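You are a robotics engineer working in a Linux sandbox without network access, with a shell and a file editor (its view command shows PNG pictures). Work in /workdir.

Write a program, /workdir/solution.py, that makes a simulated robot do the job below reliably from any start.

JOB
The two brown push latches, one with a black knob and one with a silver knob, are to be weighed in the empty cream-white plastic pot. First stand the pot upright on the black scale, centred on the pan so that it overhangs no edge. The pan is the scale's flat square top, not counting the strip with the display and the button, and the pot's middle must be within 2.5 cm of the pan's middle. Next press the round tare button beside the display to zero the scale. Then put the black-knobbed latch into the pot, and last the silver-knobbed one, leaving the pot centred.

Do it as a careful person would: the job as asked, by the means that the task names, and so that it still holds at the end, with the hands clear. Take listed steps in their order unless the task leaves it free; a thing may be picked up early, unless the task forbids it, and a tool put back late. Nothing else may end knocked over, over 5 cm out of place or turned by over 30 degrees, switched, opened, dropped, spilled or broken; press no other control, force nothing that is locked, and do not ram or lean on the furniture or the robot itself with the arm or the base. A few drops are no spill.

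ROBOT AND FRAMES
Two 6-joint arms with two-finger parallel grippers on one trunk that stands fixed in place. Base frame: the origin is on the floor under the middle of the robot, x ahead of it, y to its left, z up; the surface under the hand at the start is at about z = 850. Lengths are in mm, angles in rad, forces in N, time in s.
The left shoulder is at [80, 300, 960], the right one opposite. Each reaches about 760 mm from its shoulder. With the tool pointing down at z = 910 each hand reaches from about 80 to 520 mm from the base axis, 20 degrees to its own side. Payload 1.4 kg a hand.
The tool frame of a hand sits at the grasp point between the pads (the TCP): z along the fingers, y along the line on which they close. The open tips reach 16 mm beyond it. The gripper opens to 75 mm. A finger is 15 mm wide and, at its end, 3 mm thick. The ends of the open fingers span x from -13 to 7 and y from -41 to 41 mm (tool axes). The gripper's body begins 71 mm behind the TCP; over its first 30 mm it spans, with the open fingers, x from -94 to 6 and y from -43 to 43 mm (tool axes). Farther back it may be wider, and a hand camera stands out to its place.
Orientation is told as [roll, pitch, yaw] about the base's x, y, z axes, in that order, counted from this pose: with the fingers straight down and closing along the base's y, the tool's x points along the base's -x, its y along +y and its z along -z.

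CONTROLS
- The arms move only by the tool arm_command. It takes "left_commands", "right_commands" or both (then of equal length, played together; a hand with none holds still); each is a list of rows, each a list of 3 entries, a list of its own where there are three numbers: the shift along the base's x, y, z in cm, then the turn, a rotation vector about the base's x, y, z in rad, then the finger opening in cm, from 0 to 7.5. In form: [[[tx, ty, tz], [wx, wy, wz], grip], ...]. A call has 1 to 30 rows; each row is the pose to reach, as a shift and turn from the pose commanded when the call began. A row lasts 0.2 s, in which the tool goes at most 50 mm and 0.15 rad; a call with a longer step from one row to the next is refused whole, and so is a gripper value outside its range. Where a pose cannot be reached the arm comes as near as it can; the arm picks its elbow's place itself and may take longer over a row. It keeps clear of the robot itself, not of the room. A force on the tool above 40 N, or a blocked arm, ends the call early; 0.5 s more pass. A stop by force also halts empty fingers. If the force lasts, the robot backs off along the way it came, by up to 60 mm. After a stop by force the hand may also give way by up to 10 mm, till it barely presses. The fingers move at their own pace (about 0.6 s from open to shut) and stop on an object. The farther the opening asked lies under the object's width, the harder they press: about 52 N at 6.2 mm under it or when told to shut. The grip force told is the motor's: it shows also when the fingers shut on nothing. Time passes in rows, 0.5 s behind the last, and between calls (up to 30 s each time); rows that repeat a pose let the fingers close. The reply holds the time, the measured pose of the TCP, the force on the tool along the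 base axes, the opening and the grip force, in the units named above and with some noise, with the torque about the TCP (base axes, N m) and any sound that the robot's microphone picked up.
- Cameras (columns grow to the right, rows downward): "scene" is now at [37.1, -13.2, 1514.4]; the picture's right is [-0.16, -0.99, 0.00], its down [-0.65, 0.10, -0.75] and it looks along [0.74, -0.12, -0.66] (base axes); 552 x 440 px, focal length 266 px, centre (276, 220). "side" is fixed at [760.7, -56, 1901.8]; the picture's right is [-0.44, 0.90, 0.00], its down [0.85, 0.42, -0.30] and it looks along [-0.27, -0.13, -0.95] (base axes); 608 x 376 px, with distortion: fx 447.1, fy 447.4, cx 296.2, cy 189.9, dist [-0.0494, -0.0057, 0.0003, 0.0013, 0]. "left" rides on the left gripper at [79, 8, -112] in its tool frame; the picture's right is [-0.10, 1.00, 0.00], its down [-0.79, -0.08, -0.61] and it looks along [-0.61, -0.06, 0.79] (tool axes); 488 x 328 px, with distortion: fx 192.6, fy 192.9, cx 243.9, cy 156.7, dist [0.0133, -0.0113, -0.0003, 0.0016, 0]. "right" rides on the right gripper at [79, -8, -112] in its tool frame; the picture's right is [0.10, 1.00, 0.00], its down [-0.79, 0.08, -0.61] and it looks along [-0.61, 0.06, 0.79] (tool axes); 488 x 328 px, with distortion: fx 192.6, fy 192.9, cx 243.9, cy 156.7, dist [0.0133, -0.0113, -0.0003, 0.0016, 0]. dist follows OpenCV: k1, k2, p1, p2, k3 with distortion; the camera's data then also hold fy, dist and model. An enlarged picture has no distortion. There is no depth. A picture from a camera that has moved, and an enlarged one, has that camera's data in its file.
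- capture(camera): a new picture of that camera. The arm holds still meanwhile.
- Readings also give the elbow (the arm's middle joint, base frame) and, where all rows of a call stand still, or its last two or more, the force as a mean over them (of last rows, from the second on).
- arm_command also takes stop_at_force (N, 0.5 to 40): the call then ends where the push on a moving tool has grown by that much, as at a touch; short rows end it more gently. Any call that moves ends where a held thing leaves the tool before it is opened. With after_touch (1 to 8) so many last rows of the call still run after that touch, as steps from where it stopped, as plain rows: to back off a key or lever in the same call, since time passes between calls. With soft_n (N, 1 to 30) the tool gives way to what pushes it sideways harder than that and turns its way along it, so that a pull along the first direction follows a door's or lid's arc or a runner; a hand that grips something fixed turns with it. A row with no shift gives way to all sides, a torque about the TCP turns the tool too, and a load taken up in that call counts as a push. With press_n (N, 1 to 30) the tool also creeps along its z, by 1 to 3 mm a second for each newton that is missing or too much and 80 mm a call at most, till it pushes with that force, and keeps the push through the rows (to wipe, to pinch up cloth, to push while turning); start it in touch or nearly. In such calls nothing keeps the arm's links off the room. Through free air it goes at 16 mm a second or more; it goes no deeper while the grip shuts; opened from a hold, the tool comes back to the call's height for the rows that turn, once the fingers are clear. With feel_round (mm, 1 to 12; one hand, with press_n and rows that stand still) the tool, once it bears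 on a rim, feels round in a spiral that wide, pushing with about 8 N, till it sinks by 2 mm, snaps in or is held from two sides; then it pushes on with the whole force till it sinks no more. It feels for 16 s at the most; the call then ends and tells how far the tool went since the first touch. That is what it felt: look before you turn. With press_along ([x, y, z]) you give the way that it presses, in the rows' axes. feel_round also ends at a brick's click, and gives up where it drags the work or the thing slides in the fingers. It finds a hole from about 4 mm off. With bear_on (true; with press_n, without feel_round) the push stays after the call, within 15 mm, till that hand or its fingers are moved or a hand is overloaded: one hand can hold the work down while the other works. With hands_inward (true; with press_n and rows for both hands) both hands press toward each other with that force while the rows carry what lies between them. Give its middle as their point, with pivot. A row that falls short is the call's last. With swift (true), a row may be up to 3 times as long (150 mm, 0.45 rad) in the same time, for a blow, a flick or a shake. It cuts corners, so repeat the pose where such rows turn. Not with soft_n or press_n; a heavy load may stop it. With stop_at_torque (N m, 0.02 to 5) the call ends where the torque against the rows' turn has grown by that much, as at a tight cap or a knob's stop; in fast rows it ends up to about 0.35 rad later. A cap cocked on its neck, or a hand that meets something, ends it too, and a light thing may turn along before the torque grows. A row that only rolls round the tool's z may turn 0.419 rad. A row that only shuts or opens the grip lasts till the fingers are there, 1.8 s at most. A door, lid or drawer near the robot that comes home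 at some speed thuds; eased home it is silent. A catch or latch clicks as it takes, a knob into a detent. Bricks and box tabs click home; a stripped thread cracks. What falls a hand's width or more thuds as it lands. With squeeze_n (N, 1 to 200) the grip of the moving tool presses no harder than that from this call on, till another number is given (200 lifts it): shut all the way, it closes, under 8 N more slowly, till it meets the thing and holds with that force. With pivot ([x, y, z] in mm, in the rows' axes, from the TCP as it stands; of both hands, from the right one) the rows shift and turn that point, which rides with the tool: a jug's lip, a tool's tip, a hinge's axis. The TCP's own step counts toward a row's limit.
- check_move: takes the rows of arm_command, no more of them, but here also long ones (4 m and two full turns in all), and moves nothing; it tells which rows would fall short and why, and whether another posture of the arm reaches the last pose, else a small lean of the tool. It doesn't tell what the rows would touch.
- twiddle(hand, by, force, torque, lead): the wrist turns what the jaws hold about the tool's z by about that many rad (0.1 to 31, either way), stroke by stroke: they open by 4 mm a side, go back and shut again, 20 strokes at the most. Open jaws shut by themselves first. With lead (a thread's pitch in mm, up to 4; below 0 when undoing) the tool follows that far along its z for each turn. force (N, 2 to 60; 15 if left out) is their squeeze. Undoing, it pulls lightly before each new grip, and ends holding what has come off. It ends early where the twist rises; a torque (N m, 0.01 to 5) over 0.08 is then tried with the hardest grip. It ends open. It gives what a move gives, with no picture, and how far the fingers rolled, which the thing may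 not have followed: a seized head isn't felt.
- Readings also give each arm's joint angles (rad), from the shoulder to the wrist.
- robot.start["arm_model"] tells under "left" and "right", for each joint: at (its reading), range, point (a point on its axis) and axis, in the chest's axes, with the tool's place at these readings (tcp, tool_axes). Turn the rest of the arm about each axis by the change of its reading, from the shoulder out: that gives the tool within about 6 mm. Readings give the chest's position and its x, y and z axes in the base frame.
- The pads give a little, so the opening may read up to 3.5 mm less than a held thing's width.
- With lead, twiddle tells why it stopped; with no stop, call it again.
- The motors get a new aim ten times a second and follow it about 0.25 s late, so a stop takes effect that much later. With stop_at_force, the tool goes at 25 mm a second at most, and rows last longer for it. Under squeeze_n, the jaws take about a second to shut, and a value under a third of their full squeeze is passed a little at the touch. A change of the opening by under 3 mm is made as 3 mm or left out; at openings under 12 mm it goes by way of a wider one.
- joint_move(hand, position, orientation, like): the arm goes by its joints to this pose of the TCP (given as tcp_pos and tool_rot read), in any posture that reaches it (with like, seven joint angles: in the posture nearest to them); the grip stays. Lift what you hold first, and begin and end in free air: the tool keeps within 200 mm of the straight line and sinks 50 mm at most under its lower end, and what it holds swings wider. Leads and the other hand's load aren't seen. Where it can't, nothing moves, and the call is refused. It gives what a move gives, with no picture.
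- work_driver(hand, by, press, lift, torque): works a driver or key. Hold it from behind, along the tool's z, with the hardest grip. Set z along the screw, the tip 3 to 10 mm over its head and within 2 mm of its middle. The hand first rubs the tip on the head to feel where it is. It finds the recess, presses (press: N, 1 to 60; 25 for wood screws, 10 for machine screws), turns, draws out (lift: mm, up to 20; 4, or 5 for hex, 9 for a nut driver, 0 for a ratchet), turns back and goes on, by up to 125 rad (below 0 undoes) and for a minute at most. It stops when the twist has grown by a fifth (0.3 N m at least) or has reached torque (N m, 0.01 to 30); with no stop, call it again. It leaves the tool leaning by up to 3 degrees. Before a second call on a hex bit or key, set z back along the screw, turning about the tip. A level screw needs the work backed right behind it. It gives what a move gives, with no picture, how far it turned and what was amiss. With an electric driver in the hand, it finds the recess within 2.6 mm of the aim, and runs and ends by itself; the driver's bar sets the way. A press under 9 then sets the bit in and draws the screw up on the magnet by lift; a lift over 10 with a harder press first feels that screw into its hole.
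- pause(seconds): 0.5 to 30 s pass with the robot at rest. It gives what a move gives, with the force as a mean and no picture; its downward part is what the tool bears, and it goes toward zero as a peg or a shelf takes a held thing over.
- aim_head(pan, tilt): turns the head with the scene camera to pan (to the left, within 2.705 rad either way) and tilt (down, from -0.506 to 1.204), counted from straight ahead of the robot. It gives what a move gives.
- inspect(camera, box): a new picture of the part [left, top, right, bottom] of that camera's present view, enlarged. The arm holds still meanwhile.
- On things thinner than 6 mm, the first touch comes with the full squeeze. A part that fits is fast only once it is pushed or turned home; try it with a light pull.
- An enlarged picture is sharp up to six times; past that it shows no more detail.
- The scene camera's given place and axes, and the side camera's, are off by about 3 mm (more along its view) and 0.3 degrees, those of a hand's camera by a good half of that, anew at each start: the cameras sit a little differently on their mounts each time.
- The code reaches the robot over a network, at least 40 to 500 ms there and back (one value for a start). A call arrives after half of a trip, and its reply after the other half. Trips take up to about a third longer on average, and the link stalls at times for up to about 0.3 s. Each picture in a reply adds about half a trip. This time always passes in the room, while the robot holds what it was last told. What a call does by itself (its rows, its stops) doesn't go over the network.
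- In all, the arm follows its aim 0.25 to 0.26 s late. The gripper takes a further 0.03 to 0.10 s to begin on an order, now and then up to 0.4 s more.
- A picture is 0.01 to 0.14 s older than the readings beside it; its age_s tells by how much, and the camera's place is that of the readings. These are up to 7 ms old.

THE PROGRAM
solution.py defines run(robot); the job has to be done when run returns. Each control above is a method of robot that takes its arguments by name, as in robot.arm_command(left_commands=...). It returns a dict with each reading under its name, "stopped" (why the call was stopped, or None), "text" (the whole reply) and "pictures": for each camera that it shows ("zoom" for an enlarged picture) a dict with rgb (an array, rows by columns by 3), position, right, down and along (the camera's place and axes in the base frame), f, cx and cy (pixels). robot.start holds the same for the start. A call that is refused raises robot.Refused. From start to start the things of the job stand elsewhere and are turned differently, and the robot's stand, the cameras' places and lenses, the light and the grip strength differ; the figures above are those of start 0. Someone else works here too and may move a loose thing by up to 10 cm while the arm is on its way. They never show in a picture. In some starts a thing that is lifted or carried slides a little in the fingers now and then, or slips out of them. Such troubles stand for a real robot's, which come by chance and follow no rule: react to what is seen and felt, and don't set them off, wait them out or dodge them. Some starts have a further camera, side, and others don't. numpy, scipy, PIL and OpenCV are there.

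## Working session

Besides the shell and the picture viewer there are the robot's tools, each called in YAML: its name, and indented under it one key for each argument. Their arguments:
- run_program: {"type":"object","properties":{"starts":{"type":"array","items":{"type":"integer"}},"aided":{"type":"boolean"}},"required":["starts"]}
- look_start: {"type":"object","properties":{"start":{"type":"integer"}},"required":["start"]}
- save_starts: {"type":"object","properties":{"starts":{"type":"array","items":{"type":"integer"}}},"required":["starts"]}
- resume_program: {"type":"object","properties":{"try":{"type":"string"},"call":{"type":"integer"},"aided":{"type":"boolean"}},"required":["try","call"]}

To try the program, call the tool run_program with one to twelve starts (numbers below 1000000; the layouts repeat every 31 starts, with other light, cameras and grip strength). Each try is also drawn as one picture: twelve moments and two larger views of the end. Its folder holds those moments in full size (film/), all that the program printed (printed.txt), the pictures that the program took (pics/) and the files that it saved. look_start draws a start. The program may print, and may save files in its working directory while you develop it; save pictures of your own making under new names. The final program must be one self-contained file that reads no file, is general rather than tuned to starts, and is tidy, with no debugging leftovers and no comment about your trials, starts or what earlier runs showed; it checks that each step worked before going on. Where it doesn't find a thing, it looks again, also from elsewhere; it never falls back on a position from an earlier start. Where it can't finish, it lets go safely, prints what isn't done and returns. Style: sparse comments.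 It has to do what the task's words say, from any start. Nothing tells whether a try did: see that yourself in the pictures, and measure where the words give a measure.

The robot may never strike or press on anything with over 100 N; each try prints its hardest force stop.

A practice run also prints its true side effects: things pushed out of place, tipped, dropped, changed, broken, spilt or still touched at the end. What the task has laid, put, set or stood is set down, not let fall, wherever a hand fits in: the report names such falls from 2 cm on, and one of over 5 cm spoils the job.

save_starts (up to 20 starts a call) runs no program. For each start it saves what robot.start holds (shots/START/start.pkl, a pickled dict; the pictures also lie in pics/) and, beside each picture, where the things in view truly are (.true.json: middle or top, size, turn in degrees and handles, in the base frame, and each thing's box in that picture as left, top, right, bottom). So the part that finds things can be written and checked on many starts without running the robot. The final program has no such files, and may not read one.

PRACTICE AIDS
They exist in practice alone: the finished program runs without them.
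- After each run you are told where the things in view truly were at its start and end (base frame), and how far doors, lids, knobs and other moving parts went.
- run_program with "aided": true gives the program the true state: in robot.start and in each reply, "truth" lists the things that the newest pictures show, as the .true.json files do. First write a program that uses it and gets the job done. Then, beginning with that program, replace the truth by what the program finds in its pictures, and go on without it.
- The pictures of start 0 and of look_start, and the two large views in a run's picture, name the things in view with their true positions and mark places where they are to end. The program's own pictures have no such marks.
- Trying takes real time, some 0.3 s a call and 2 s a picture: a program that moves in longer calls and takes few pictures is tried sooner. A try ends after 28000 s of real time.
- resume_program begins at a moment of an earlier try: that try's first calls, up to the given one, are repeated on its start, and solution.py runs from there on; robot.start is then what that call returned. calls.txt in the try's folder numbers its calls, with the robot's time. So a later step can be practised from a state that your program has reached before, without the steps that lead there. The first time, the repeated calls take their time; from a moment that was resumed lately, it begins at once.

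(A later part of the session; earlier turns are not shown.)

```bash
cd /workdir && ls && wc -l src/* && cat src/p1_head.py src/p2_vision.py
```

```text
bl.py
bl2.py
bl3.py
bl4.py
bl5.py
build.py
dev.py
ed.py
geo.py
holds.py
hook_drop.py
hook_slide.py
ins0.py
kin.py
lset.py
lstat.py
mont.py
nt.sh
pics
reg0.py
reg1.py
reg2.py
rep.py
runs
shots
slips.py
solution.py
src
src_010
src_011
src_012
src_013
src_017
src_018
src_019
src_020
src_old007
start0
summ.py
t1.py
t10.py
t11.py
t12.py
t2.py
t3.py
t4.py
t5.py
t6.py
t7.py
t8.py
t9.py
tcol.py
tcol2.py
tcol3.py
texp.py
tfind.py
tglare.py
theld.py
theld2.py
tloc.py
tmap.py
tmc.py
tmodel.py
tplan.py
ttop.py
tv.py
twatch.py
twide.py
v
   60 src/dbg.py
  147 src/p1_head.py
  489 src/p2_vision.py
  256 src/p3_arm.py
  539 src/p4_job.py
 1491 total
"""Weigh two push latches in a pot: pot on the scale, tare, black knob in, silver knob in.

The head camera maps the bench and finds the things. A hand finds its own true pose by
matching its camera against that map. Lengths are in mm, angles in rad.
"""
import copy
import itertools
from collections import namedtuple

import cv2
import numpy as np
from scipy import ndimage
from scipy.linalg import block_diag
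from scipy.optimize import least_squares
from scipy.spatial.transform import Rotation

BENCH_Z = 850.0
PAN_Z = BENCH_Z + 18
POT_R, POT_INNER_R, POT_H, POT_FLOOR = 49.0, 46.0, 100.0, 5.0
# Places on the scale, from the middle of its foot; its x points away from the display.
SCALE_HALF = np.array([109.6, 84.6])
PAN = np.array([18.0, 0.0, 18.0])
BUTTON = np.array([-86.0, -55.0, 21.0])
DISPLAY = np.array([-86.0, 0.0, 18.0])
X, Y, Z = np.eye(3)
FINGERS_DOWN = np.diag([-1.0, 1.0, -1.0])
FULL_OPENING, STRAIGHTEST_ELBOW, LOOKOUT_Z = 75.0, 0.5, 1060.0
JOINT_SLACK = np.array([3, 12, 7, 5, 6, 3.5]) / 1000
NO_LOAD = np.zeros((0, 3))
BURNT_OUT = 245
TIP_CLEARANCE, WALL_CLEARANCE, RELEASE_WIDENING, PRESS_DEPTH, CLUTTER_H = 2.5, 5.5, 8, 7.5, 55


class Setback(Exception):
    """An attempt has not worked."""


class Stopped(Setback):
    """A move has ended early."""


class Unseen(Setback):
    """A thing was not found."""


# ---------------------------------------------------------------- geometry

def turn(vector):
    return cv2.Rodrigues(np.asarray(vector, float))[0]


def turn_vector(matrix):
    return Rotation.from_matrix(matrix).as_rotvec()


def norm(v):
    return np.linalg.norm(v, axis=-1)


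class Pose:
    def __init__(self, p=(0, 0, 0), R=np.eye(3)):
        self.p, self.R = np.array(p, float), R

    def __call__(self, points):
        return np.asarray(points) @ self.R.T + self.p

    def __matmul__(self, other):
        return Pose(self(other.p), self.R @ other.R)

    def inverse(self):
        return Pose(-self.p @ self.R, self.R.T)

    def shifted(self, shift):
        return Pose(self.p + shift, self.R)

    def nudged(self, step):
        """Shifted by step[:3] and turned about its own origin by step[3:]."""
        return Pose(self.p + step[:3], turn(step[3:]) @ self.R)

    def step_to(self, other):
        return np.r_[other.p - self.p, turn_vector(other.R @ self.R.T)]


def circle(radius, z, count=24, centre=(0, 0)):
    a = np.arange(count) * 2 * np.pi / count
    return np.c_[centre[0] + radius * np.cos(a), centre[1] + radius * np.sin(a), np.full(count, z)]


def lattice(*axes):
    return np.array(list(itertools.product(*axes)), float)


def outward(count):
    """The whole numbers from 0 out to that count on both sides."""
    return np.array(sorted(range(-count, count + 1), key=abs))


def rounded_box(half, radius, z):
    arc = circle(radius, z, 16, half - radius)[:5]
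    return np.concatenate([arc * signs for signs in lattice((-1, 1), (-1, 1), (1,))])


def chamfered_box(half, chamfer):
    return np.concatenate([lattice((-1, 1), (-1, 1), (-1, 1)) * (half - chamfer * (1 - axis)) for axis in (X, Y, Z)])


SCALE_TOP = rounded_box(SCALE_HALF, 21, 17.5)
POT_SOLID = np.r_[circle(43.3, 0, 48), circle(48.3, 5, 48), circle(POT_R, POT_H, 48)]
# The latch's origin is the middle of its body; x points to the bolt and z to the knob.
BODY_HALF = np.array([31.0, 16.4, 7.5])
KNOB, KNOB_R = np.array([-8.0, 0.0, 15.0]), 12.5
LATCH_SOLIDS = {
    'body': chamfered_box(BODY_HALF, 2.3),
    'knob': np.concatenate([circle(r, z, 16, KNOB) for r, z in ((KNOB_R, 8.5), (KNOB_R, 21.7), (9, 25.7))]),
    'bolt': lattice((31, 40), (-7, 7), (-4.4, 2.7)),
}
LATCH_POINTS = np.concatenate([*LATCH_SOLIDS.values(), lattice(np.linspace(-20, 20, 5), (-17, 17), (-6, 6))])
# How a latch can lie: upright, on either side, on its knob, propped on its knob, on its end.
LATCH_RESTS = [turn(v) for v in (0 * X, X * np.pi / 2, -X * np.pi / 2, X * np.pi, Y * -np.pi / 2)]
LATCH_RESTS += [turn(v) @ turn(X * np.pi) for v in (Y * 0.5, X * 1.35, X * -1.35)]

# A finger in the tool frame: z, the x of its slanted edge, its thickness.
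FINGER = np.array([[-70, -94, 23.5], [-54, -92, 22.6], [-49, -75, 21.8], [-42, -60, 19.6],
                   [-33, -47, 16.2], [-18, -33, 10.3], [-3, -20, 6.2], [16, -6, 2.8]])
FINGER_BACK, FINGER_TIP = 7.0, 16.0
PAD, PRESSING_CORNER = np.array([-2.0, 0.0, 9.0]), np.array([5.0, 0.0, FINGER_TIP])
HOUSING = np.r_[lattice(np.linspace(-96, 8, 5), np.linspace(-45, 45, 5), (-71, -103)),
                circle(30, -140, 8, (-44, 0)), circle(35, -190, 8, (-44, 0)),
                lattice(np.linspace(0, 70, 5), (-10, 10), (-119,)),
                lattice((74, 90, 106), (-22, 0, 22), (-108, -141))]


def finger_slices(opening, spacing):
    """Points of the fingers, by finger and by cross-section."""
    z = np.arange(FINGER_TIP, -71, -spacing)
    slant, thick = (np.interp(z, FINGER[:, 0], FINGER[:, k]) for k in (1, 2))
    return np.array([[np.c_[slant + share * (FINGER_BACK - slant), side * (opening / 2 + out * thick), z]
                      for share in (0, 0.25, 0.5, 0.75, 1) for out in (0, 1)] for side in (-1, 1)]).swapaxes(1, 2)


def finger_points(opening, spacing=3.0):
    return finger_slices(opening, spacing).reshape(-1, 3)


def hand_points(opening, spacing=3.0):
    return np.r_[finger_points(opening, spacing), HOUSING]


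# ---------------------------------------------------------------- pictures

def blur(image, sigma):
    return cv2.GaussianBlur(image, (0, 0), sigma)


def soft_step(value, width):
    return 0.5 + 0.5 * np.tanh(value / width)


def disc(radius):
    return cv2.getStructuringElement(cv2.MORPH_ELLIPSE, (2 * radius + 1, 2 * radius + 1))


def lookup(image, uv):
    u, v = np.moveaxis(np.float32(uv).reshape(len(uv), -1, 2), -1, 0)
    values = cv2.remap(image, u, v, cv2.INTER_LINEAR, borderMode=cv2.BORDER_REPLICATE)
    return values.reshape(uv.shape[:-1] + image.shape[2:])


def best_match(scores):
    row, column = np.unravel_index(scores.argmax(), scores.shape)
    return scores[row, column], row, column


def peaks(scores, spacing, least):
    """Rows and columns of the local maxima, the highest first."""
    places = np.argwhere((scores == cv2.dilate(scores, disc(spacing))) & (scores > least))
    return sorted(places, key=lambda place: -scores[tuple(place)])


def camera_pose(picture):
    axes = np.column_stack([picture['right'], picture['down'], picture['along']])
    return Pose(picture['position'], Rotation.from_matrix(axes).as_matrix())


class View:
    """A picture without lens distortion, and the pose of its camera."""

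    def __init__(self, picture, pose=None):
        self.pose = pose or camera_pose(picture)
        self.f, self.centre = picture['f'], np.array([picture['cx'], picture['cy']])
        rgb = np.ascontiguousarray(picture['rgb'])
        if picture.get('dist') is not None:
            lens, plain = (np.array([[self.f, 0, self.centre[0]], [0, fy, self.centre[1]], [0, 0, 1]])
                           for fy in (picture['fy'], self.f))
            rgb = cv2.undistort(rgb, lens, np.asarray(picture['dist'], float), None, plain)
        self.rgb = rgb.astype(np.float32) + 6
        self.size = np.array(rgb.shape[1::-1])
        self.usable = np.pad(np.ones(self.size[::-1] - 6, np.float32), 3)

    def project(self, points, pose=None):
        local = (pose or self.pose).inverse()(points)
        return self.centre + self.f * local[..., :2] / np.maximum(local[..., 2:], 1.0)

    def rays(self, uv):
        return np.concatenate([(uv - self.centre) / self.f, np.ones_like(uv[..., :1])], -1) @ self.pose.R.T

    def on_level(self, uv, z):
        rays = self.rays(np.asarray(uv, float))
        return self.pose.p + rays * (z - self.pose.p[2]) / np.minimum(rays[..., 2:], -1e-3)

    def within(self, uv):
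        return lookup(self.usable, uv) > 0.5

    def hide(self, solid):
        """Leaves out the part of the picture that a convex solid covers."""
        hull = cv2.convexHull(np.int32(self.project(solid)))
        cv2.fillConvexPoly(self.usable, hull, 0)
        cv2.polylines(self.usable, [hull], True, 0, 7)

    def pixels_per_mm(self, point):
        return self.f / max(self.pose.inverse()(point)[2], 20.0)

    def flatten(self, plane, half, step=1.0):
        """The picture laid onto a plane's x (rows) and y (columns), and where it has content."""
        x, y = np.meshgrid(*(np.arange(-h, h + step / 2, step) for h in half), indexing='ij')
        uv = self.project(plane(np.stack([x, y, 0 * x], -1)))
        return lookup(self.rgb, uv), self.within(uv)


def wood_colour(rgb, valid=True):
    r, g, b = np.moveaxis(rgb, -1, 0)
    likely = valid & (r > 1.35 * b) & (r < 3 * b) & (r > 1.1 * g) & (r < 1.55 * g) & (r > 70)
    return np.median(rgb[likely] if likely.sum() > 200 else rgb.reshape(-1, 3), axis=0)


def shades(rgb, wood):
    """How much lighter and how much greyer than the wood each pixel is."""
    ratio = np.log(blur(rgb, 0.8) / wood)
    return ratio.mean(-1), ratio[..., 2] + 2 * ratio[..., 1] - 3 * ratio[..., 0]


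def wooden(light, grey):
    """Where the shades are those of wood; glare makes it lighter and greyer together."""
    return (light > -0.7) & (grey > -0.4) & (grey < 0.39 + 1.2 * np.maximum(light, 0))


# ---------------------------------------------------------------- fitting shapes to edges

def outline(view, pose, solid, spacing, sign=0):
    """Samples of a convex solid's outline: its own points, outward image normals, contrast sign."""
    uv = view.project(pose(solid))
    order = cv2.convexHull(uv.astype(np.float32), returnPoints=False).ravel()
    order = np.r_[order, order[0]]
    sides = np.diff(uv[order], axis=0)
    run = np.r_[0, np.cumsum(norm(sides))]
    at = np.arange(0.5, run[-1], spacing * view.pixels_per_mm(pose.p))
    side = np.searchsorted(run, at) - 1
    points = np.column_stack([np.interp(at, run, solid[order, k]) for k in range(3)])
    normals = sides[side][:, ::-1] * (1, -1) / norm(sides[side])[:, None]
    return np.c_[points, normals, np.full(len(at), sign)]


def covered(view, pose, solid, points):
    hull = cv2.convexHull(view.project(pose(solid)).astype(np.float32))
    return np.array([cv2.pointPolygonTest(hull, tuple(map(float, uv)), True) > -1.5
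                     for uv in view.project(points)], bool)


def fit_edges(view, edges, pose, freedom, reaches, contrast=0.04):
    """Moves a shape onto the picture's edges. Gives its pose and the share of edges that were met."""
    freedom = np.maximum(freedom, 1e-6)
    start, step = pose, np.zeros(6)
    scale = view.pixels_per_mm(pose.p)
    image = blur(view.rgb, max(0.6, 0.35 * scale))
    tolerance = max(0.8 * scale, 0.8)
    for reach in reaches:
        samples = edges(view, pose)
        samples = samples[view.within(view.project(pose(samples[:, :3])))]
        if len(samples) < 12:
            return pose, 0.0
        points, normals, signs = samples[:, :3], samples[:, 3:5], samples[:, 5:]
        uv = view.project(pose(points))
        span = max(reach * scale, 2.5)
        offsets = np.arange(-span, span + 0.25, 0.5)
        probe = uv[:, None] + normals[:, None] * offsets[:, None]
        gap = normals[:, None] * max(0.6 * scale, 0.8)
        inner, outer = lookup(image, probe - gap), lookup(image, probe + gap)
        change = (inner - outer) / (inner + outer).mean(1, keepdims=True) * 2
        unburnt = np.minimum(inner, outer) < BURNT_OUT
        light = (change * unburnt).sum(-1) / np.maximum(unburnt.sum(-1), 1)
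        tint = 1.5 * norm(change - light[..., None])
        strength = np.where(signs == 0, np.hypot(light, tint), np.maximum(signs * light, 0))
        peak = (strength * np.exp(-0.7 * (offsets / span) ** 2)).argmax(1)
        weights = strength ** 3 * (np.abs(offsets - offsets[peak][:, None]) <= tolerance) + 1e-12
        found = (uv * normals).sum(1) + (weights * offsets).sum(1) / weights.sum(1)
        seen = np.clip(strength[np.arange(len(peak)), peak] / contrast - 0.5, 0, 1)

        def misses(trial):
            return (view.project(start.nudged(trial)(points)) * normals).sum(1) - found

        step = least_squares(lambda s: np.r_[seen * misses(s) / max(span / 4, tolerance / 2), s / freedom],
                             step, x_scale=freedom, loss='cauchy', max_nfev=12).x
        pose = start.nudged(step)
    met = seen * (np.abs(misses(step)) < tolerance)
    excused = (1 - met) * (np.maximum(inner, outer)[:, len(offsets) // 2].min(-1) > BURNT_OUT)
    return pose, float(met.sum() / (len(met) - 0.85 * excused.sum()))


def sweep(view, edges, poses, shifts, contrast):
    """The poses, each at the shift where its outline lies best along the picture's edges; the best first."""
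    sigma = max(view.pixels_per_mm(poses[0].p), 1.0)
    slopes = np.dstack(np.gradient(blur(np.log(view.rgb.mean(-1)), sigma))[::-1]) * 2.5 * sigma / contrast
    trials = []
    for pose in poses:
        samples = edges(view, pose)
        uv = view.project(pose(samples[:, :3]) + shifts[:, None])
        slope, seen = lookup(slopes, uv), view.within(uv)
        across, whole = (slope * samples[:, 3:5]).sum(-1) ** 2, (slope ** 2).sum(-1)
        scores = (seen * (2 * across - whole) / (whole + 1)).sum(1) / (seen.sum(1) + 30) - norm(shifts) / 500
        trials.append((scores.max(), pose.shifted(shifts[scores.argmax()])))
    return [pose for _, pose in sorted(trials, key=lambda trial: -trial[0])]


def track(view, shape, poses, shifts, freedom):
    """The best fit of a shape that is expected at the first pose but may be at any, moved by any shift."""
    starts = poses[:1] + sweep(view, shape.edges, poses, shifts, shape.contrast)[:5]
    fits = [fit_edges(view, shape.edges, start, freedom, (4, 3, 2, 1.5), 0.08) for start in starts]
    return max(fits, key=lambda fit: fit[1] - norm(poses[0].step_to(fit[0]) / (400, 400, 400, 12, 12, 12)))


def lying(shift, yaw):
    return np.array([shift, shift, 0, 0, 0, yaw])


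def scale_edges(view, pose):
    return outline(view, pose, SCALE_TOP, 5)


def pot_edges(view, pose):
    wall = outline(view, pose, POT_SOLID, 6)
    eye = pose.inverse()(view.pose.p) - POT_H * Z
    if eye[2] < 0.25 * norm(eye):
        return wall
    return np.r_[wall[wall[:, 2] < POT_H - 3],
                 outline(view, pose, circle(POT_R, POT_H, 48), 5, 1),
                 outline(view, pose, circle(POT_INNER_R, POT_H, 48), 5, -1)]


def latch_order(view, pose):
    """The latch's parts from the farthest to the nearest."""
    eye = pose.inverse()(view.pose.p)
    depth = {'body': 0, 'knob': eye[2] - BODY_HALF[2], 'bolt': eye[0] - BODY_HALF[0]}
    return sorted(depth, key=depth.get)


def latch_edges(view, pose):
    order, samples = latch_order(view, pose), []
    for k, name in enumerate(order):
        part = outline(view, pose, LATCH_SOLIDS[name], 2)
        for nearer in order[k + 1:]:
            part = part[~covered(view, pose, LATCH_SOLIDS[nearer], pose(part[:, :3]))]
        samples.append(part)
    return np.concatenate(samples)


# ---------------------------------------------------------------- the things

Shape = namedtuple('Shape', 'name edges points contrast freedom')
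POT = Shape('pot', pot_edges, POT_SOLID, 0.06, [5, 5, 3, 0, 0, 0])
LATCH = Shape('latch', latch_edges, LATCH_POINTS, 0.2, [4, 4, 2, 0, 0, 0.08])
SCALE = Shape('scale', scale_edges, SCALE_TOP, 0.2, lying(4, 0.02))
Latch = namedtuple('Latch', 'pose score knob_light')


def judge_latch(view, pose, met):
    """Scores a fit by its edges and its brown body, and tells how much lighter than that the knob is."""
    labels, scale = np.zeros(view.usable.shape, np.uint8), view.pixels_per_mm(pose.p)
    for name in latch_order(view, pose):
        hull = cv2.convexHull(np.int32(view.project(pose(LATCH_SOLIDS[name])).round()))
        cv2.fillConvexPoly(labels, hull, 1 + list(LATCH_SOLIDS).index(name))
    body, knob = labels == 1, labels == 2
    margin = (cv2.dilate(labels, disc(max(2, round(5 * scale)))) > 0) & (labels == 0)
    if not body.any():
        return Latch(pose, 0.0, np.nan)
    light, grey = shades(view.rgb, wood_colour(view.rgb))
    brown = soft_step(-0.3 - light, 0.15) * soft_step(0.55 - grey, 0.15)
    knob_light = np.percentile(light[knob], 70) - np.median(light[body]) if knob.sum() > 60 * scale ** 2 else np.nan
    inside, outside = brown[body].mean(), brown[margin].mean()
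    return Latch(pose, met * min(inside / 0.7, 1) ** 2 * (1 + inside - outside) / 2, knob_light)


def resting_latch(place, floor, rest, yaw):
    R = turn(Z * yaw) @ rest
    return Pose([place[0], place[1], floor - (LATCH_POINTS @ R[2]).min()], R)


def find_latch(view, place, floor):
    """The latch near a place: upright if that explains the picture, else in whichever way it lies."""
    fits, span = [], np.arange(-25, 26, 2.5)
    for rests, freedom in ((LATCH_RESTS[:1], lying(5, 0.15)), (LATCH_RESTS[1:], [5, 5, 0, 0.04, 0.04, 0.15])):
        poses = [resting_latch(place, floor, rest, yaw) for rest in rests for yaw in np.radians(np.arange(0, 360, 10))]
        for start in sweep(view, latch_edges, poses, lattice(span, span, (0,)), LATCH.contrast)[:3 + 2 * len(rests)]:
            fits.append(judge_latch(view, *fit_edges(view, latch_edges, start, freedom, (3, 2, 1.5), 0.08)))
        best = max(fits, key=lambda fit: fit.score + 0.07 * upright(fit.pose))
        if best.score > 0.66:
            break
    return best


def latch_holds(held, opening):
    """The ways in which flat pads this far apart can hold the latch, starting from its pose in the tool's frame."""
    faces = np.r_[held.R.T[1:], -held.R.T[1:]]
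    squared = Pose(PAD, turn(np.cross(faces[faces[:, 1].argmax()], Y))) @ Pose(-PAD) @ held
    if abs(held.R[1, 2]) > 0.7:
        return [squared]
    spun = [held @ Pose(KNOB, turn(Z * spin)) @ Pose(-KNOB) for spin in 0.17 * outward(7)]
    return [pose.shifted(-Y * pose(KNOB)[1]) for pose in (spun if opening < 29 else [squared])]


def pot_holds(held):
    """The same for the pot, which hinges on the fingers' tips once it has slid down to them."""
    hinge = np.cross(held.R[:, 2], Y)
    return [Pose(PAD, turn(hinge * angle)) @ Pose(-PAD) @ held for angle in 0.08 * outward(3)]


def find_hold(view, shape, held, opening):
    """How a thing sits in the fingers, where it may have slid and swung; the view is in the tool's frame."""
    holds = latch_holds(held, opening) if shape is LATCH else pot_holds(held)
    poses = [Pose(PAD, turn(Y * swing)) @ Pose(-PAD) @ hold for swing in 0.13 * outward(4) for hold in holds]
    shifts = lattice(np.arange(-20, 26, 2.5), (0,), np.arange(-10, 26, 2.5))
    wobble = 0.08 if len(holds) > 1 else 0.04
    pose, met = track(view, shape, poses, shifts, [3, 2, 3, wobble, 0.08, wobble])
    if shape is POT:
        pose.R = turn(np.cross(held.R[:, 2], pose.R[:, 2])) @ held.R
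    return pose, met


def upright(pose):
    return pose.R[2, 2] > 0.995


def rim_match(image, valid):
    """Score and place of the best thin bright ring of the pot's size, at 1 mm a pixel."""
    light = blur(np.log(image[..., 1] + image[..., 2]), 0.7)
    ridge = np.minimum(cv2.morphologyEx(light, cv2.MORPH_TOPHAT, disc(4)) / 0.08, 1) * valid
    radius = np.hypot(*np.mgrid[-56:57, -56:57])
    ring, inside = np.abs(radius - (POT_R + POT_INNER_R) / 2) < 1.3, (radius > 37) & (radius < 43)
    kernel = (ring / ring.sum() - inside / inside.sum()).astype(np.float32)
    return best_match(cv2.filter2D(ridge.astype(np.float32), -1, kernel))


def find_pot(view, place, floor):
    """The pot near a place: standing on the floor's level, else leaning on something."""
    leans = [[0 * Z], [lean * d for lean in (0.16, 0.32) for d in circle(1, 0, 8)]]
    best = (None, 0.0)
    for group, freedom in zip(leans, (lying(6, 0), [6, 6, 6, 0.1, 0.1, 0])):
        trials = []
        for lean in group:
            foot = floor if not lean.any() else BENCH_Z + POT_R * norm(lean)
            rim = Pose([place[0], place[1], foot + POT_H], turn(lean))
            score, row, column = rim_match(*view.flatten(rim, (110, 110)))
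            trials.append((score, rim @ Pose([row - 110, column - 110, -POT_H])))
        for _, start in sorted(trials, key=lambda trial: -trial[0])[:3]:
            pose, met = fit_edges(view, pot_edges, start, freedom, (5, 3, 2, 1.5))
            if met > best[1] and upright(pose) == upright(start):
                best = pose, met
        if best[1] > 0.7:
            break
    return best


def facing_right_way(view, scale):
    """The scale's pose, turned by half a turn if the lettered button shows at the other end."""
    def lettering(pose):
        patch = np.log(view.flatten(pose @ Pose(BUTTON), (7, 7), 0.5)[0].mean(-1))
        return (np.percentile(patch, 95) - np.percentile(patch, 30)) * (2 + pose.R[0, 0])

    return max((scale, scale @ Pose(R=turn(Z * np.pi))), key=lettering)


def display_ink(view, scale):
    """The display's dark strokes, upright, from 0 to 1; None where they cannot be made out."""
    image, valid = view.flatten(scale @ Pose(DISPLAY, turn(Z * np.pi)), (10.5, 28), 0.35)
    light = blur(np.log(image.mean(-1)), 1.0)
    ink = cv2.morphologyEx(light, cv2.MORPH_BLACKHAT, disc(8))
    strongest = np.percentile(ink, 97)
    if not valid.all() or strongest < max(0.06, 5 * np.median(ink)):
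        return None
    return np.minimum(ink / strongest, 1)


def ink_change(before, after):
    """How much two pictures of the display differ at most, from 0 to 1."""
    _, row, column = best_match(cv2.matchTemplate(np.pad(after, 5), before, cv2.TM_CCORR))
    after = np.pad(after, 5)[row:row + before.shape[0], column:column + before.shape[1]]
    return np.abs(blur(after - before, 2)).max()


# ---------------------------------------------------------------- the bench

def grain(image, mask, fine, coarse):
    mask = mask.astype(np.float32)
    fine, coarse = (blur(image * mask, sigma) / (blur(mask, sigma) + 1e-3) for sigma in (fine, coarse))
    return (fine - coarse) * mask


def match_patches(first, second, usable, half, reach):
    """Where patches of the first image lie in the second, and how firmly in each direction."""
    second = np.pad(second, reach)
    sources, targets, firmness = [], [], []
    for v, u in itertools.product(*(range(half, n - half, 12) for n in first.shape)):
        patch = np.s_[v - half:v + half + 1, u - half:u + half + 1]
        if usable[patch].mean() < 0.75:
            continue
        around = second[v - half:v + half + 1 + 2 * reach, u - half:u + half + 1 + 2 * reach]
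        scores = cv2.matchTemplate(around, first[patch], cv2.TM_CCOEFF_NORMED)
        score, j, i = best_match(scores)
        if score < 0.5 or min(i, j) == 0 or max(i, j) == 2 * reach:
            continue
        s = scores[j - 1:j + 2, i - 1:i + 2].astype(float)
        cross = (s[0, 2] + s[2, 0] - s[0, 0] - s[2, 2]) / 4
        bend = np.array([[2 * score - s[1, 0] - s[1, 2], cross], [cross, 2 * score - s[0, 1] - s[2, 1]]])
        if np.linalg.eigvalsh(bend)[0] < 1e-3:
            continue
        fraction = np.linalg.solve(bend, [s[1, 2] - s[1, 0], s[2, 1] - s[0, 1]]) / 2
        if np.abs(fraction).max() < 1.5:
            sources.append((u, v))
            targets.append(fraction + (u + i - reach, v + j - reach))
            firmness.append(np.linalg.cholesky(bend / 0.1).T)
    return np.array(sources), np.array(targets), np.array(firmness)


class Bench:
    """The bench top seen from above, at 1 mm a pixel, pieced together from several views."""
    MIDDLE, HALF = np.array([590.0, -50.0, BENCH_Z]), np.array([350, 700])

    def __init__(self, views):
        self.views = views
        self.rgb, self.valid = self.layer(BENCH_Z)
        self.colour = wood_colour(self.rgb, self.valid)
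        light, self.grey = shades(self.rgb, self.colour)
        plain = self.valid & wooden(light, self.grey)
        around = cv2.resize(ndimage.median_filter(np.where(plain, light, 0)[::8, ::8], 19), light.shape[::-1])
        self.light = light - around
        bare = (plain & (self.light > -0.35)).astype(np.uint8)
        self.bare = cv2.morphologyEx(bare, cv2.MORPH_CLOSE, disc(5))
        self.texture = np.log(self.rgb.mean(-1))
        parts = ndimage.label(cv2.morphologyEx(self.bare[::4, ::4], cv2.MORPH_OPEN, np.ones((5, 33), np.uint8)))[0]
        largest = parts == np.bincount(parts[parts > 0], minlength=2).argmax()
        hull = cv2.convexHull(np.int32(4 * np.argwhere(largest)[:, ::-1]))
        self.top = cv2.erode(cv2.fillConvexPoly(np.zeros_like(bare), hull, 1), disc(12))

    def layer(self, z):
        rgb, valid = np.ones((*(2 * self.HALF + 1), 3), np.float32), False
        for view in self.views:
            image, inside = view.flatten(Pose([*self.MIDDLE[:2], z]), self.HALF)
            rgb[inside], valid = image[inside], valid | inside
        return rgb, valid

    def place(self, row, column, z=BENCH_Z):
        return np.r_[self.MIDDLE[:2] - self.HALF + (row, column), z]

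    @classmethod
    def pixel(cls, points):
        return (points[..., :2] - cls.MIDDLE[:2] + cls.HALF)[..., ::-1]

    def pot_guess(self, floor):
        return self.place(*rim_match(*self.layer(floor + POT_H))[1:], floor)

    def scale_guesses(self):
        """Poses of the patches of the scale's size that are not wood, the likeliest first."""
        rgb, valid = self.layer(PAN_Z - 4)
        other = np.where(valid, soft_step(shades(rgb, self.colour)[1] - 0.45, 0.15), 1)[::4, ::4]
        grid = 4 * np.moveaxis(np.mgrid[-42:43, -42:43], 0, -1)
        yaws, scores = np.radians(np.arange(-90, 90, 5)), []
        for yaw in yaws:
            beyond = (np.abs(grid @ turn(Z * yaw)[:2, :2]) - SCALE_HALF).max(-1)
            inside, round_it = (beyond < -3) & (beyond > -40), (beyond > 5) & (beyond < 24)
            scores.append(cv2.filter2D(np.float32(other), -1, inside / inside.sum() - round_it / round_it.sum()))
        return [Pose(self.place(4 * row, 4 * column), turn(Z * yaws[np.argmax(scores, 0)[row, column]]))
                for row, column in peaks(np.max(scores, 0), 15, 0.25)[:4]]

    def latch_guesses(self):
        """Middles of the brown patches of about a latch's size, the likeliest first."""
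        brown = (self.valid & (self.light < -0.35) & (self.grey < 0.58) & (self.grey > -0.4)).astype(np.uint8)
        brown = cv2.morphologyEx(brown, cv2.MORPH_OPEN, disc(3)).astype(np.float32)
        amount = blur(brown * self.top, 15) - blur(brown, 45)
        return [self.place(*peak) for peak in peaks(amount, 25, 0.1)[:8]]

    def clutter(self, solids):
        """Distance from the dark things on the bench other than these."""
        dark = np.uint8((self.light < -0.3) & (self.grey > 0.5)) & self.top
        for solid in solids:
            uv = self.views[0].project(np.r_[solid, solid * (1, 1, 0) + BENCH_Z * Z])
            shadow = self.pixel(self.views[0].on_level(uv, BENCH_Z))
            cv2.fillConvexPoly(dark, cv2.convexHull(np.int32(shadow)), 0)
        return cv2.distanceTransform(1 - cv2.morphologyEx(dark, cv2.MORPH_OPEN, disc(6)), cv2.DIST_L2, 3)

    def locate(self, view, tool):
        """Matches a hand camera's picture with the wood's grain.

        Gives the step from the believed to the true tool pose and its covariance, or None.
        """
        mount = tool.inverse() @ view.pose
        wood = cv2.morphologyEx(np.uint8(wooden(*shades(view.rgb, wood_colour(view.rgb)))), cv2.MORPH_CLOSE, disc(3))
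        wood, texture = cv2.erode(wood, disc(2)) > 0, np.log(view.rgb.mean(-1))
        bare = cv2.erode(self.bare, disc(3)).astype(np.float32)
        uv = np.stack(np.meshgrid(*map(np.arange, view.size)), -1)
        step, spread = np.zeros(6), np.array([20, 20, 20, 0.2, 0.2, 0.2])
        for reach, half, fine, coarse in ((22, 22, 1.5, 6), (8, 18, 1.2, 5), (4, 14, 1, 4), (3, 14, 1, 4)):
            view.pose = tool.nudged(step) @ mount
            ground = view.on_level(uv, BENCH_Z)
            pixels = self.pixel(ground)
            known = (lookup(bare, pixels) > 0.9) & (norm(ground - view.pose.p) < 520)
            seen, mapped, firmness = match_patches(
                grain(texture, wood, fine, coarse), grain(lookup(self.texture, pixels), known, fine, coarse),
                wood & known, half, reach)
            if len(seen) < 12:
                break
            points = view.on_level(mapped, BENCH_Z)

            def misses(trial):
                off = view.project(points, tool.nudged(trial) @ mount) - seen
                return np.r_[np.einsum('nij,nj->ni', firmness, off).ravel(), trial / spread]

            for slack in (reach / 3, 0.5):
                fit = least_squares(misses, step, loss='cauchy', f_scale=slack, x_scale=spread, max_nfev=20)
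                step = fit.x
        view.pose = tool @ mount
        if len(seen) < 25:
            return None
        agreeing = np.repeat(norm(fit.fun[:-6].reshape(-1, 2)) < 0.7, 2)
        if agreeing.mean() < 0.55 or agreeing.sum() < 44:
            return None
        slopes = fit.jac[:-6][agreeing]
        return step, np.linalg.inv(slopes.T @ slopes / 4 + np.diag(spread ** -2.0))
```

```bash
cd /workdir && cat src/p3_arm.py
```

```text
# ---------------------------------------------------------------- the arms

def tool_axes(heading, pitch, roll=0.0):
    """Fingers down, leant by pitch toward the heading, then rolled."""
    return turn(Z * heading) @ turn(-Y * pitch) @ turn(Z * roll) @ FINGERS_DOWN


def read_pose(reply, name):
    R = Rotation.from_euler('xyz', reply[name + '_tool_rot']).as_matrix()
    return Pose(reply[name + '_tcp_pos'], R @ FINGERS_DOWN)


Posture = namedtuple('Posture', 'p R jacobian joints')


class Chain:
    """An arm's kinematics, with a running estimate of how the true hand differs from the readings."""
    # Spread of: joint offsets, sag of the three lifting joints, offsets in the tool's and the base's axes.
    ERROR_SPREAD = np.r_[[0.01] * 3, [0.04] * 3, [0.008] * 3, [2] * 3, [0.004] * 3, [5] * 3, [0.005] * 3]
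    LOCAL_SPREAD = np.r_[[1.5] * 3, [0.008] * 3]

    def __init__(self, start, name):
        model = {key: np.array(value, float) for key, value in start['arm_model'][name].items()}
        chest = Pose(start['chest position'], np.array(start['chest axes']).T)
        self.used = norm(model['axis']) > 0.5
        self.at, self.points = model['at'][self.used], chest(model['point'][self.used])
        self.axes = model['axis'][self.used] @ chest.R.T / norm(model['axis'][self.used])[:, None]
        self.low, self.high = model['range'][self.used].T
        self.tool = chest @ Pose(model['tcp'], Rotation.from_matrix(model['tool_axes'].T).as_matrix())
        self.fixes, self.weights, self.local = [], np.zeros(len(self.ERROR_SPREAD)), None

    def read(self, q):
        """The postures that the readings would tell at these rows of joint angles."""
        R, shift, joints, axes = np.tile(np.eye(3), (len(q), 1, 1)), 0, [], []
        for point, axis, angle in zip(self.points, self.axes, (q - self.at).T):
            joints.append(R @ point + shift)
            axes.append(R @ axis)
            R = R @ Rotation.from_rotvec(np.outer(angle, axis)).as_matrix()
            shift = joints[-1] - R @ point
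        p, joints, axes = R @ self.tool.p + shift, np.array(joints), np.array(axes)
        jacobian = np.concatenate([np.cross(axes, p - joints), axes], -1).transpose(1, 2, 0)
        return Posture(p, R @ self.tool.R, jacobian, joints.swapaxes(0, 1))

    @staticmethod
    def error_basis(posture):
        lever = posture.jacobian[:, 2:3, 1:4] / 400
        in_tool = np.zeros_like(posture.jacobian)
        in_tool[:, :3, :3] = in_tool[:, 3:, 3:] = posture.R
        return np.concatenate([posture.jacobian, posture.jacobian[..., 1:4] * lever, in_tool,
                               np.broadcast_to(np.eye(6), in_tool.shape)], -1)

    def likeness(self, q):
        return np.exp(-(norm(q[:, None] - [fix[0] for fix in self.fixes]) / 0.6) ** 2)

    def true(self, q):
        posture = self.read(q)
        if not self.fixes:
            return posture
        error = self.error_basis(posture) @ self.weights + self.likeness(q) @ self.local
        R = Rotation.from_rotvec(error[:, 3:]).as_matrix() @ posture.R
        return posture._replace(p=posture.p + error[:, :3], R=R)

    def learn(self, q, true_pose, covariance):
        """Takes in one measured hand pose; the newest counts most."""
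        self.fixes.append((q, self.pose(q, self.read).step_to(true_pose), covariance))
        angles, errors, noise = (np.array(column) for column in zip(*self.fixes))
        basis = self.error_basis(self.read(angles)).reshape(-1, len(self.weights))
        age = np.diag([0.5] * (len(angles) - 1) + [0.05])
        spread = ((basis * self.ERROR_SPREAD ** 2) @ basis.T + block_diag(*noise)
                  + np.kron(self.likeness(angles) + age, np.diag(self.LOCAL_SPREAD ** 2)))
        pull = np.linalg.solve(spread, errors.ravel())
        self.weights = self.ERROR_SPREAD ** 2 * (pull @ basis)
        self.local = pull.reshape(-1, 6) * self.LOCAL_SPREAD ** 2

    def pose(self, q, model=None):
        posture = (model or self.true)(q[None])
        return Pose(posture.p[0], posture.R[0])

    def solve(self, poses, firmness=200.0):
        """Joint angles for each true pose, and by how much they miss; firmness weighs the turn."""
        p, R = np.array([pose.p for pose in poses]), np.array([pose.R for pose in poses])
        q = np.tile([0, 0.6, 1.4, 0.6, np.pi / 2, 0], (len(p), 1))
        q[:, 0] = np.arctan2(*(p - self.points[0]).T[1::-1])
        low, high = self.low + 0.04, self.high - 0.04
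        low[2] = STRAIGHTEST_ELBOW
        weight = np.r_[1, 1, 1, [firmness] * 3]
        for _ in range(16):
            posture = self.true(q)
            miss = np.c_[p - posture.p, Rotation.from_matrix(R @ posture.R.swapaxes(1, 2)).as_rotvec()] * weight
            free = np.ones_like(q)
            for _ in range(2):
                slopes = (posture.jacobian * weight[:, None] * free[:, None]).swapaxes(1, 2)
                damped = slopes @ slopes.swapaxes(1, 2) + 20 * np.eye(6)
                step = np.linalg.solve(damped, slopes @ miss[..., None])[..., 0]
                free = free * ~(((q <= low) & (step < 0)) | ((q >= high) & (step > 0)))
            q = np.clip(q + step / np.maximum(np.abs(step).max(1, keepdims=True) / 0.5, 1), low, high)
        return q, norm(miss)

    def strain(self, poses):
        """How awkward each pose is; infinite where it is out of reach."""
        q, miss = self.solve(poses)
        room = np.minimum(q - self.low, self.high - q)
        cost = (40 * np.maximum(0.25 - room, 0) ** 2).sum(1) + 12 * np.maximum(0.9 - q[:, 2], 0) ** 2
        return np.where(miss < 5, cost + 4 * miss + 0.5 * (q[:, 4] - np.pi / 2) ** 2 + 0.1 * q[:, 5] ** 2, np.inf)


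class Arm:
    """One arm and its hand. Poses are true ones, in the frame of the bench's map."""

    def __init__(self, robot, name):
        self.robot, self.name, self.chain = robot, name, Chain(robot.start, name)
        self.mount = read_pose(robot.start, name).inverse() @ camera_pose(robot.start['pictures'][name])
        self.grip, self.load, self.lead, self.clicked = FULL_OPENING, NO_LOAD, np.zeros(6), False
        self.note(robot.start)
        side = 1 if name == 'left' else -1
        self.home = Pose([200, side * 560, LOOKOUT_Z], tool_axes(side * 1.0, 0.4))

    def note(self, reply):
        self.opening, self.stopped = reply[self.name + '_opening'], reply.get('stopped')
        self.q = np.array(reply[self.name + '_joint angles'])[self.chain.used]
        self.clicked |= 'click' in str(reply.get('heard'))

    @property
    def pose(self):
        return self.chain.pose(self.q)

    @property
    def holding(self):
        return self.grip == 0 and self.opening > 1.2

    def heading(self, place):
        return np.arctan2(*(place - self.chain.points[0])[1::-1])

    def angles(self, pose, firmness=60):
        return self.chain.solve([pose], firmness)[0][0]

    def send(self, steps, **options):
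        rows = [[(step[:3] / 10).tolist(), step[3:].tolist(), self.grip / 10] for step in steps]
        try:
            self.note(self.robot.arm_command(**{self.name + '_commands': rows}, **options))
        except self.robot.Refused as refusal:
            raise Setback(f'a move was refused: {refusal}')
        if self.stopped:
            raise Stopped(f'the {self.name} arm was stopped: {self.stopped}')

    def follow(self, q, pace, **options):
        """Goes through the rows of joint angles, by pace mm a row at most, leading each joint by its slack."""
        q, leads = np.r_[self.q[None], q], [self.lead]
        for step in np.diff(q, axis=0):
            self.lead = np.where(np.abs(step) > 0.002, np.sign(step) * JOINT_SLACK, self.lead)
            leads.append(self.lead)
        posture = self.chain.read(q + leads)
        poses = [Pose(p, R) for p, R in zip(posture.p, posture.R)]
        aims = [poses[0]]
        for before, after in zip(poses, poses[1:]):
            step = before.step_to(after)
            count = int(max(norm(step[:3]) / pace, norm(step[3:]) / min(0.12, pace / 200))) + 1
            aims += [before.nudged(step * k / count) for k in range(1, count + 1)]
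        for k in range(0, len(aims) - 1, 28):
            steps = [aims[k].step_to(aim) for aim in aims[k + 1:k + 29]]
            self.send(steps + steps[-1:], **options)

    def swing(self, pose):
        """Goes there by the joints."""
        self.follow(np.linspace(self.q, self.angles(pose), 14)[1:], 40)

    def go(self, pose, pace=12, **options):
        """Goes there in a straight line."""
        self.follow(self.angles(pose)[None], pace, **options)

    def rise(self, pose):
        """The soft joints may fall short, so this takes a second go if need be."""
        self.go(pose)
        if self.pose.p[2] < pose.p[2] - 5:
            self.go(pose)

    def lower(self, pose, **options):
        """Comes down in stages, each of which corrects the one before."""
        aim = self.chain.pose(self.angles(pose))
        for height, above, aside in ((14, 3, 9), (5, 2, 5), (0, 1, 1.5), (0, 1.5, 2), (0, 3, 3), (0, 4, 4)):
            left = self.pose.p - aim.p
            if left[2] > height + above or norm(left[:2]) > aside:
                self.go(aim.shifted(Z * min(height, left[2])), 8, **options)

    def resting(self, pose, level):
        """The pose as near as the arm comes to it, raised or lowered so that the load ends at that level."""
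        pose = self.chain.pose(self.angles(pose))
        return pose.shifted(Z * (level - pose(self.load)[:, 2].min()))

    def withdraw(self):
        """Goes straight up until the hand and its load are higher than anything on the bench."""
        short = PAN_Z + POT_H + 20 - self.body(self.q[None])[..., 2].min()
        if short > 0:
            self.rise(self.pose.shifted(Z * short))

    def set_grip(self, opening, **options):
        self.grip = float(np.clip(opening, 0, FULL_OPENING))
        self.send([np.zeros(6)] * 3, **options)

    def let_go(self, widening):
        self.load = NO_LOAD
        self.set_grip(self.opening + widening)

    def look(self, bench):
        """A picture from the hand, which also corrects the hand's pose where the bench's grain shows."""
        view = View(self.robot.capture(camera=self.name)['pictures'][self.name], self.pose @ self.mount)
        for finger in finger_slices(self.opening, 9):
            for piece in zip(finger, finger[1:]):
                view.hide(self.pose(np.concatenate(piece)))
        fix = bench.locate(view, self.pose)
        if fix:
            self.chain.learn(self.q, self.pose.nudged(fix[0]), fix[1])
            view.pose = self.pose @ self.mount
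        return view

    def lookout(self, heading, distance):
        """A pose high over the bench for looking at what lies at that distance from the shoulder."""
        place = self.chain.points[0] + turn(Z * heading) @ X * np.clip(distance - 90, 260, 430)
        return Pose([place[0], place[1], LOOKOUT_Z], tool_axes(heading, 0.25))

    def body(self, q):
        """Points of the hand, its load and the forearm at each row of joint angles."""
        posture = self.chain.true(q)
        hand = np.r_[hand_points(self.opening, 9), self.load] @ posture.R.swapaxes(1, 2) + posture.p[:, None]
        share = np.linspace(0, 1, 8)[:, None]
        forearm = posture.joints[:, 2:3] * share + posture.joints[:, 3:4] * (1 - share) - 38 * Z
        return np.concatenate([hand, forearm], 1)

    def travel(self, goal, room, level=False):
        """Goes to a pose by the shortest way that keeps clear of everything in the room.

        A level way runs in straight lines and slowly, for a load that has to stay upright.
        """
        start, lifts = self.pose, (0, 20, 45, 80, 120, 170)
        ups, downs = ([pose.shifted(Z * lift) for lift in lifts] for pose in (start, goal))
        climbs, descents = (self.chain.solve(poses, 60)[0] for poses in (ups, downs))

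        def way(up, down):
            across = np.linspace(climbs[up], descents[down], 16)
            if level:
                span = ups[up].step_to(downs[down])
                across = self.chain.solve([ups[up].nudged(span * s) for s in np.linspace(0, 1, 16)], 60)[0]
            return [leg for leg in (climbs[1:up + 1], across[1:], descents[:down][::-1]) if len(leg)]

        def cost(legs):
            q = np.concatenate([self.q[None], *legs])
            gaps, places = room.clearance(self.body(q)).min(1), self.chain.true(q).p
            wanted = np.minimum(gaps[0] + 0.3 * norm(places - places[0]), gaps[-1] + 0.3 * norm(places - places[-1]))
            lack = np.minimum(wanted - 1, 12 if level else 22) - gaps
            return 200 * max(lack.max(), 0) + norm(np.diff(places, axis=0)).sum() + 40 * len(legs)

        for leg in min((way(*choice) for choice in itertools.product(range(len(lifts)), repeat=2)), key=cost):
            for part in np.array_split(leg, 1 + level * len(leg) // 6):
                self.follow(part, 20 if len(self.load) else 40)
```

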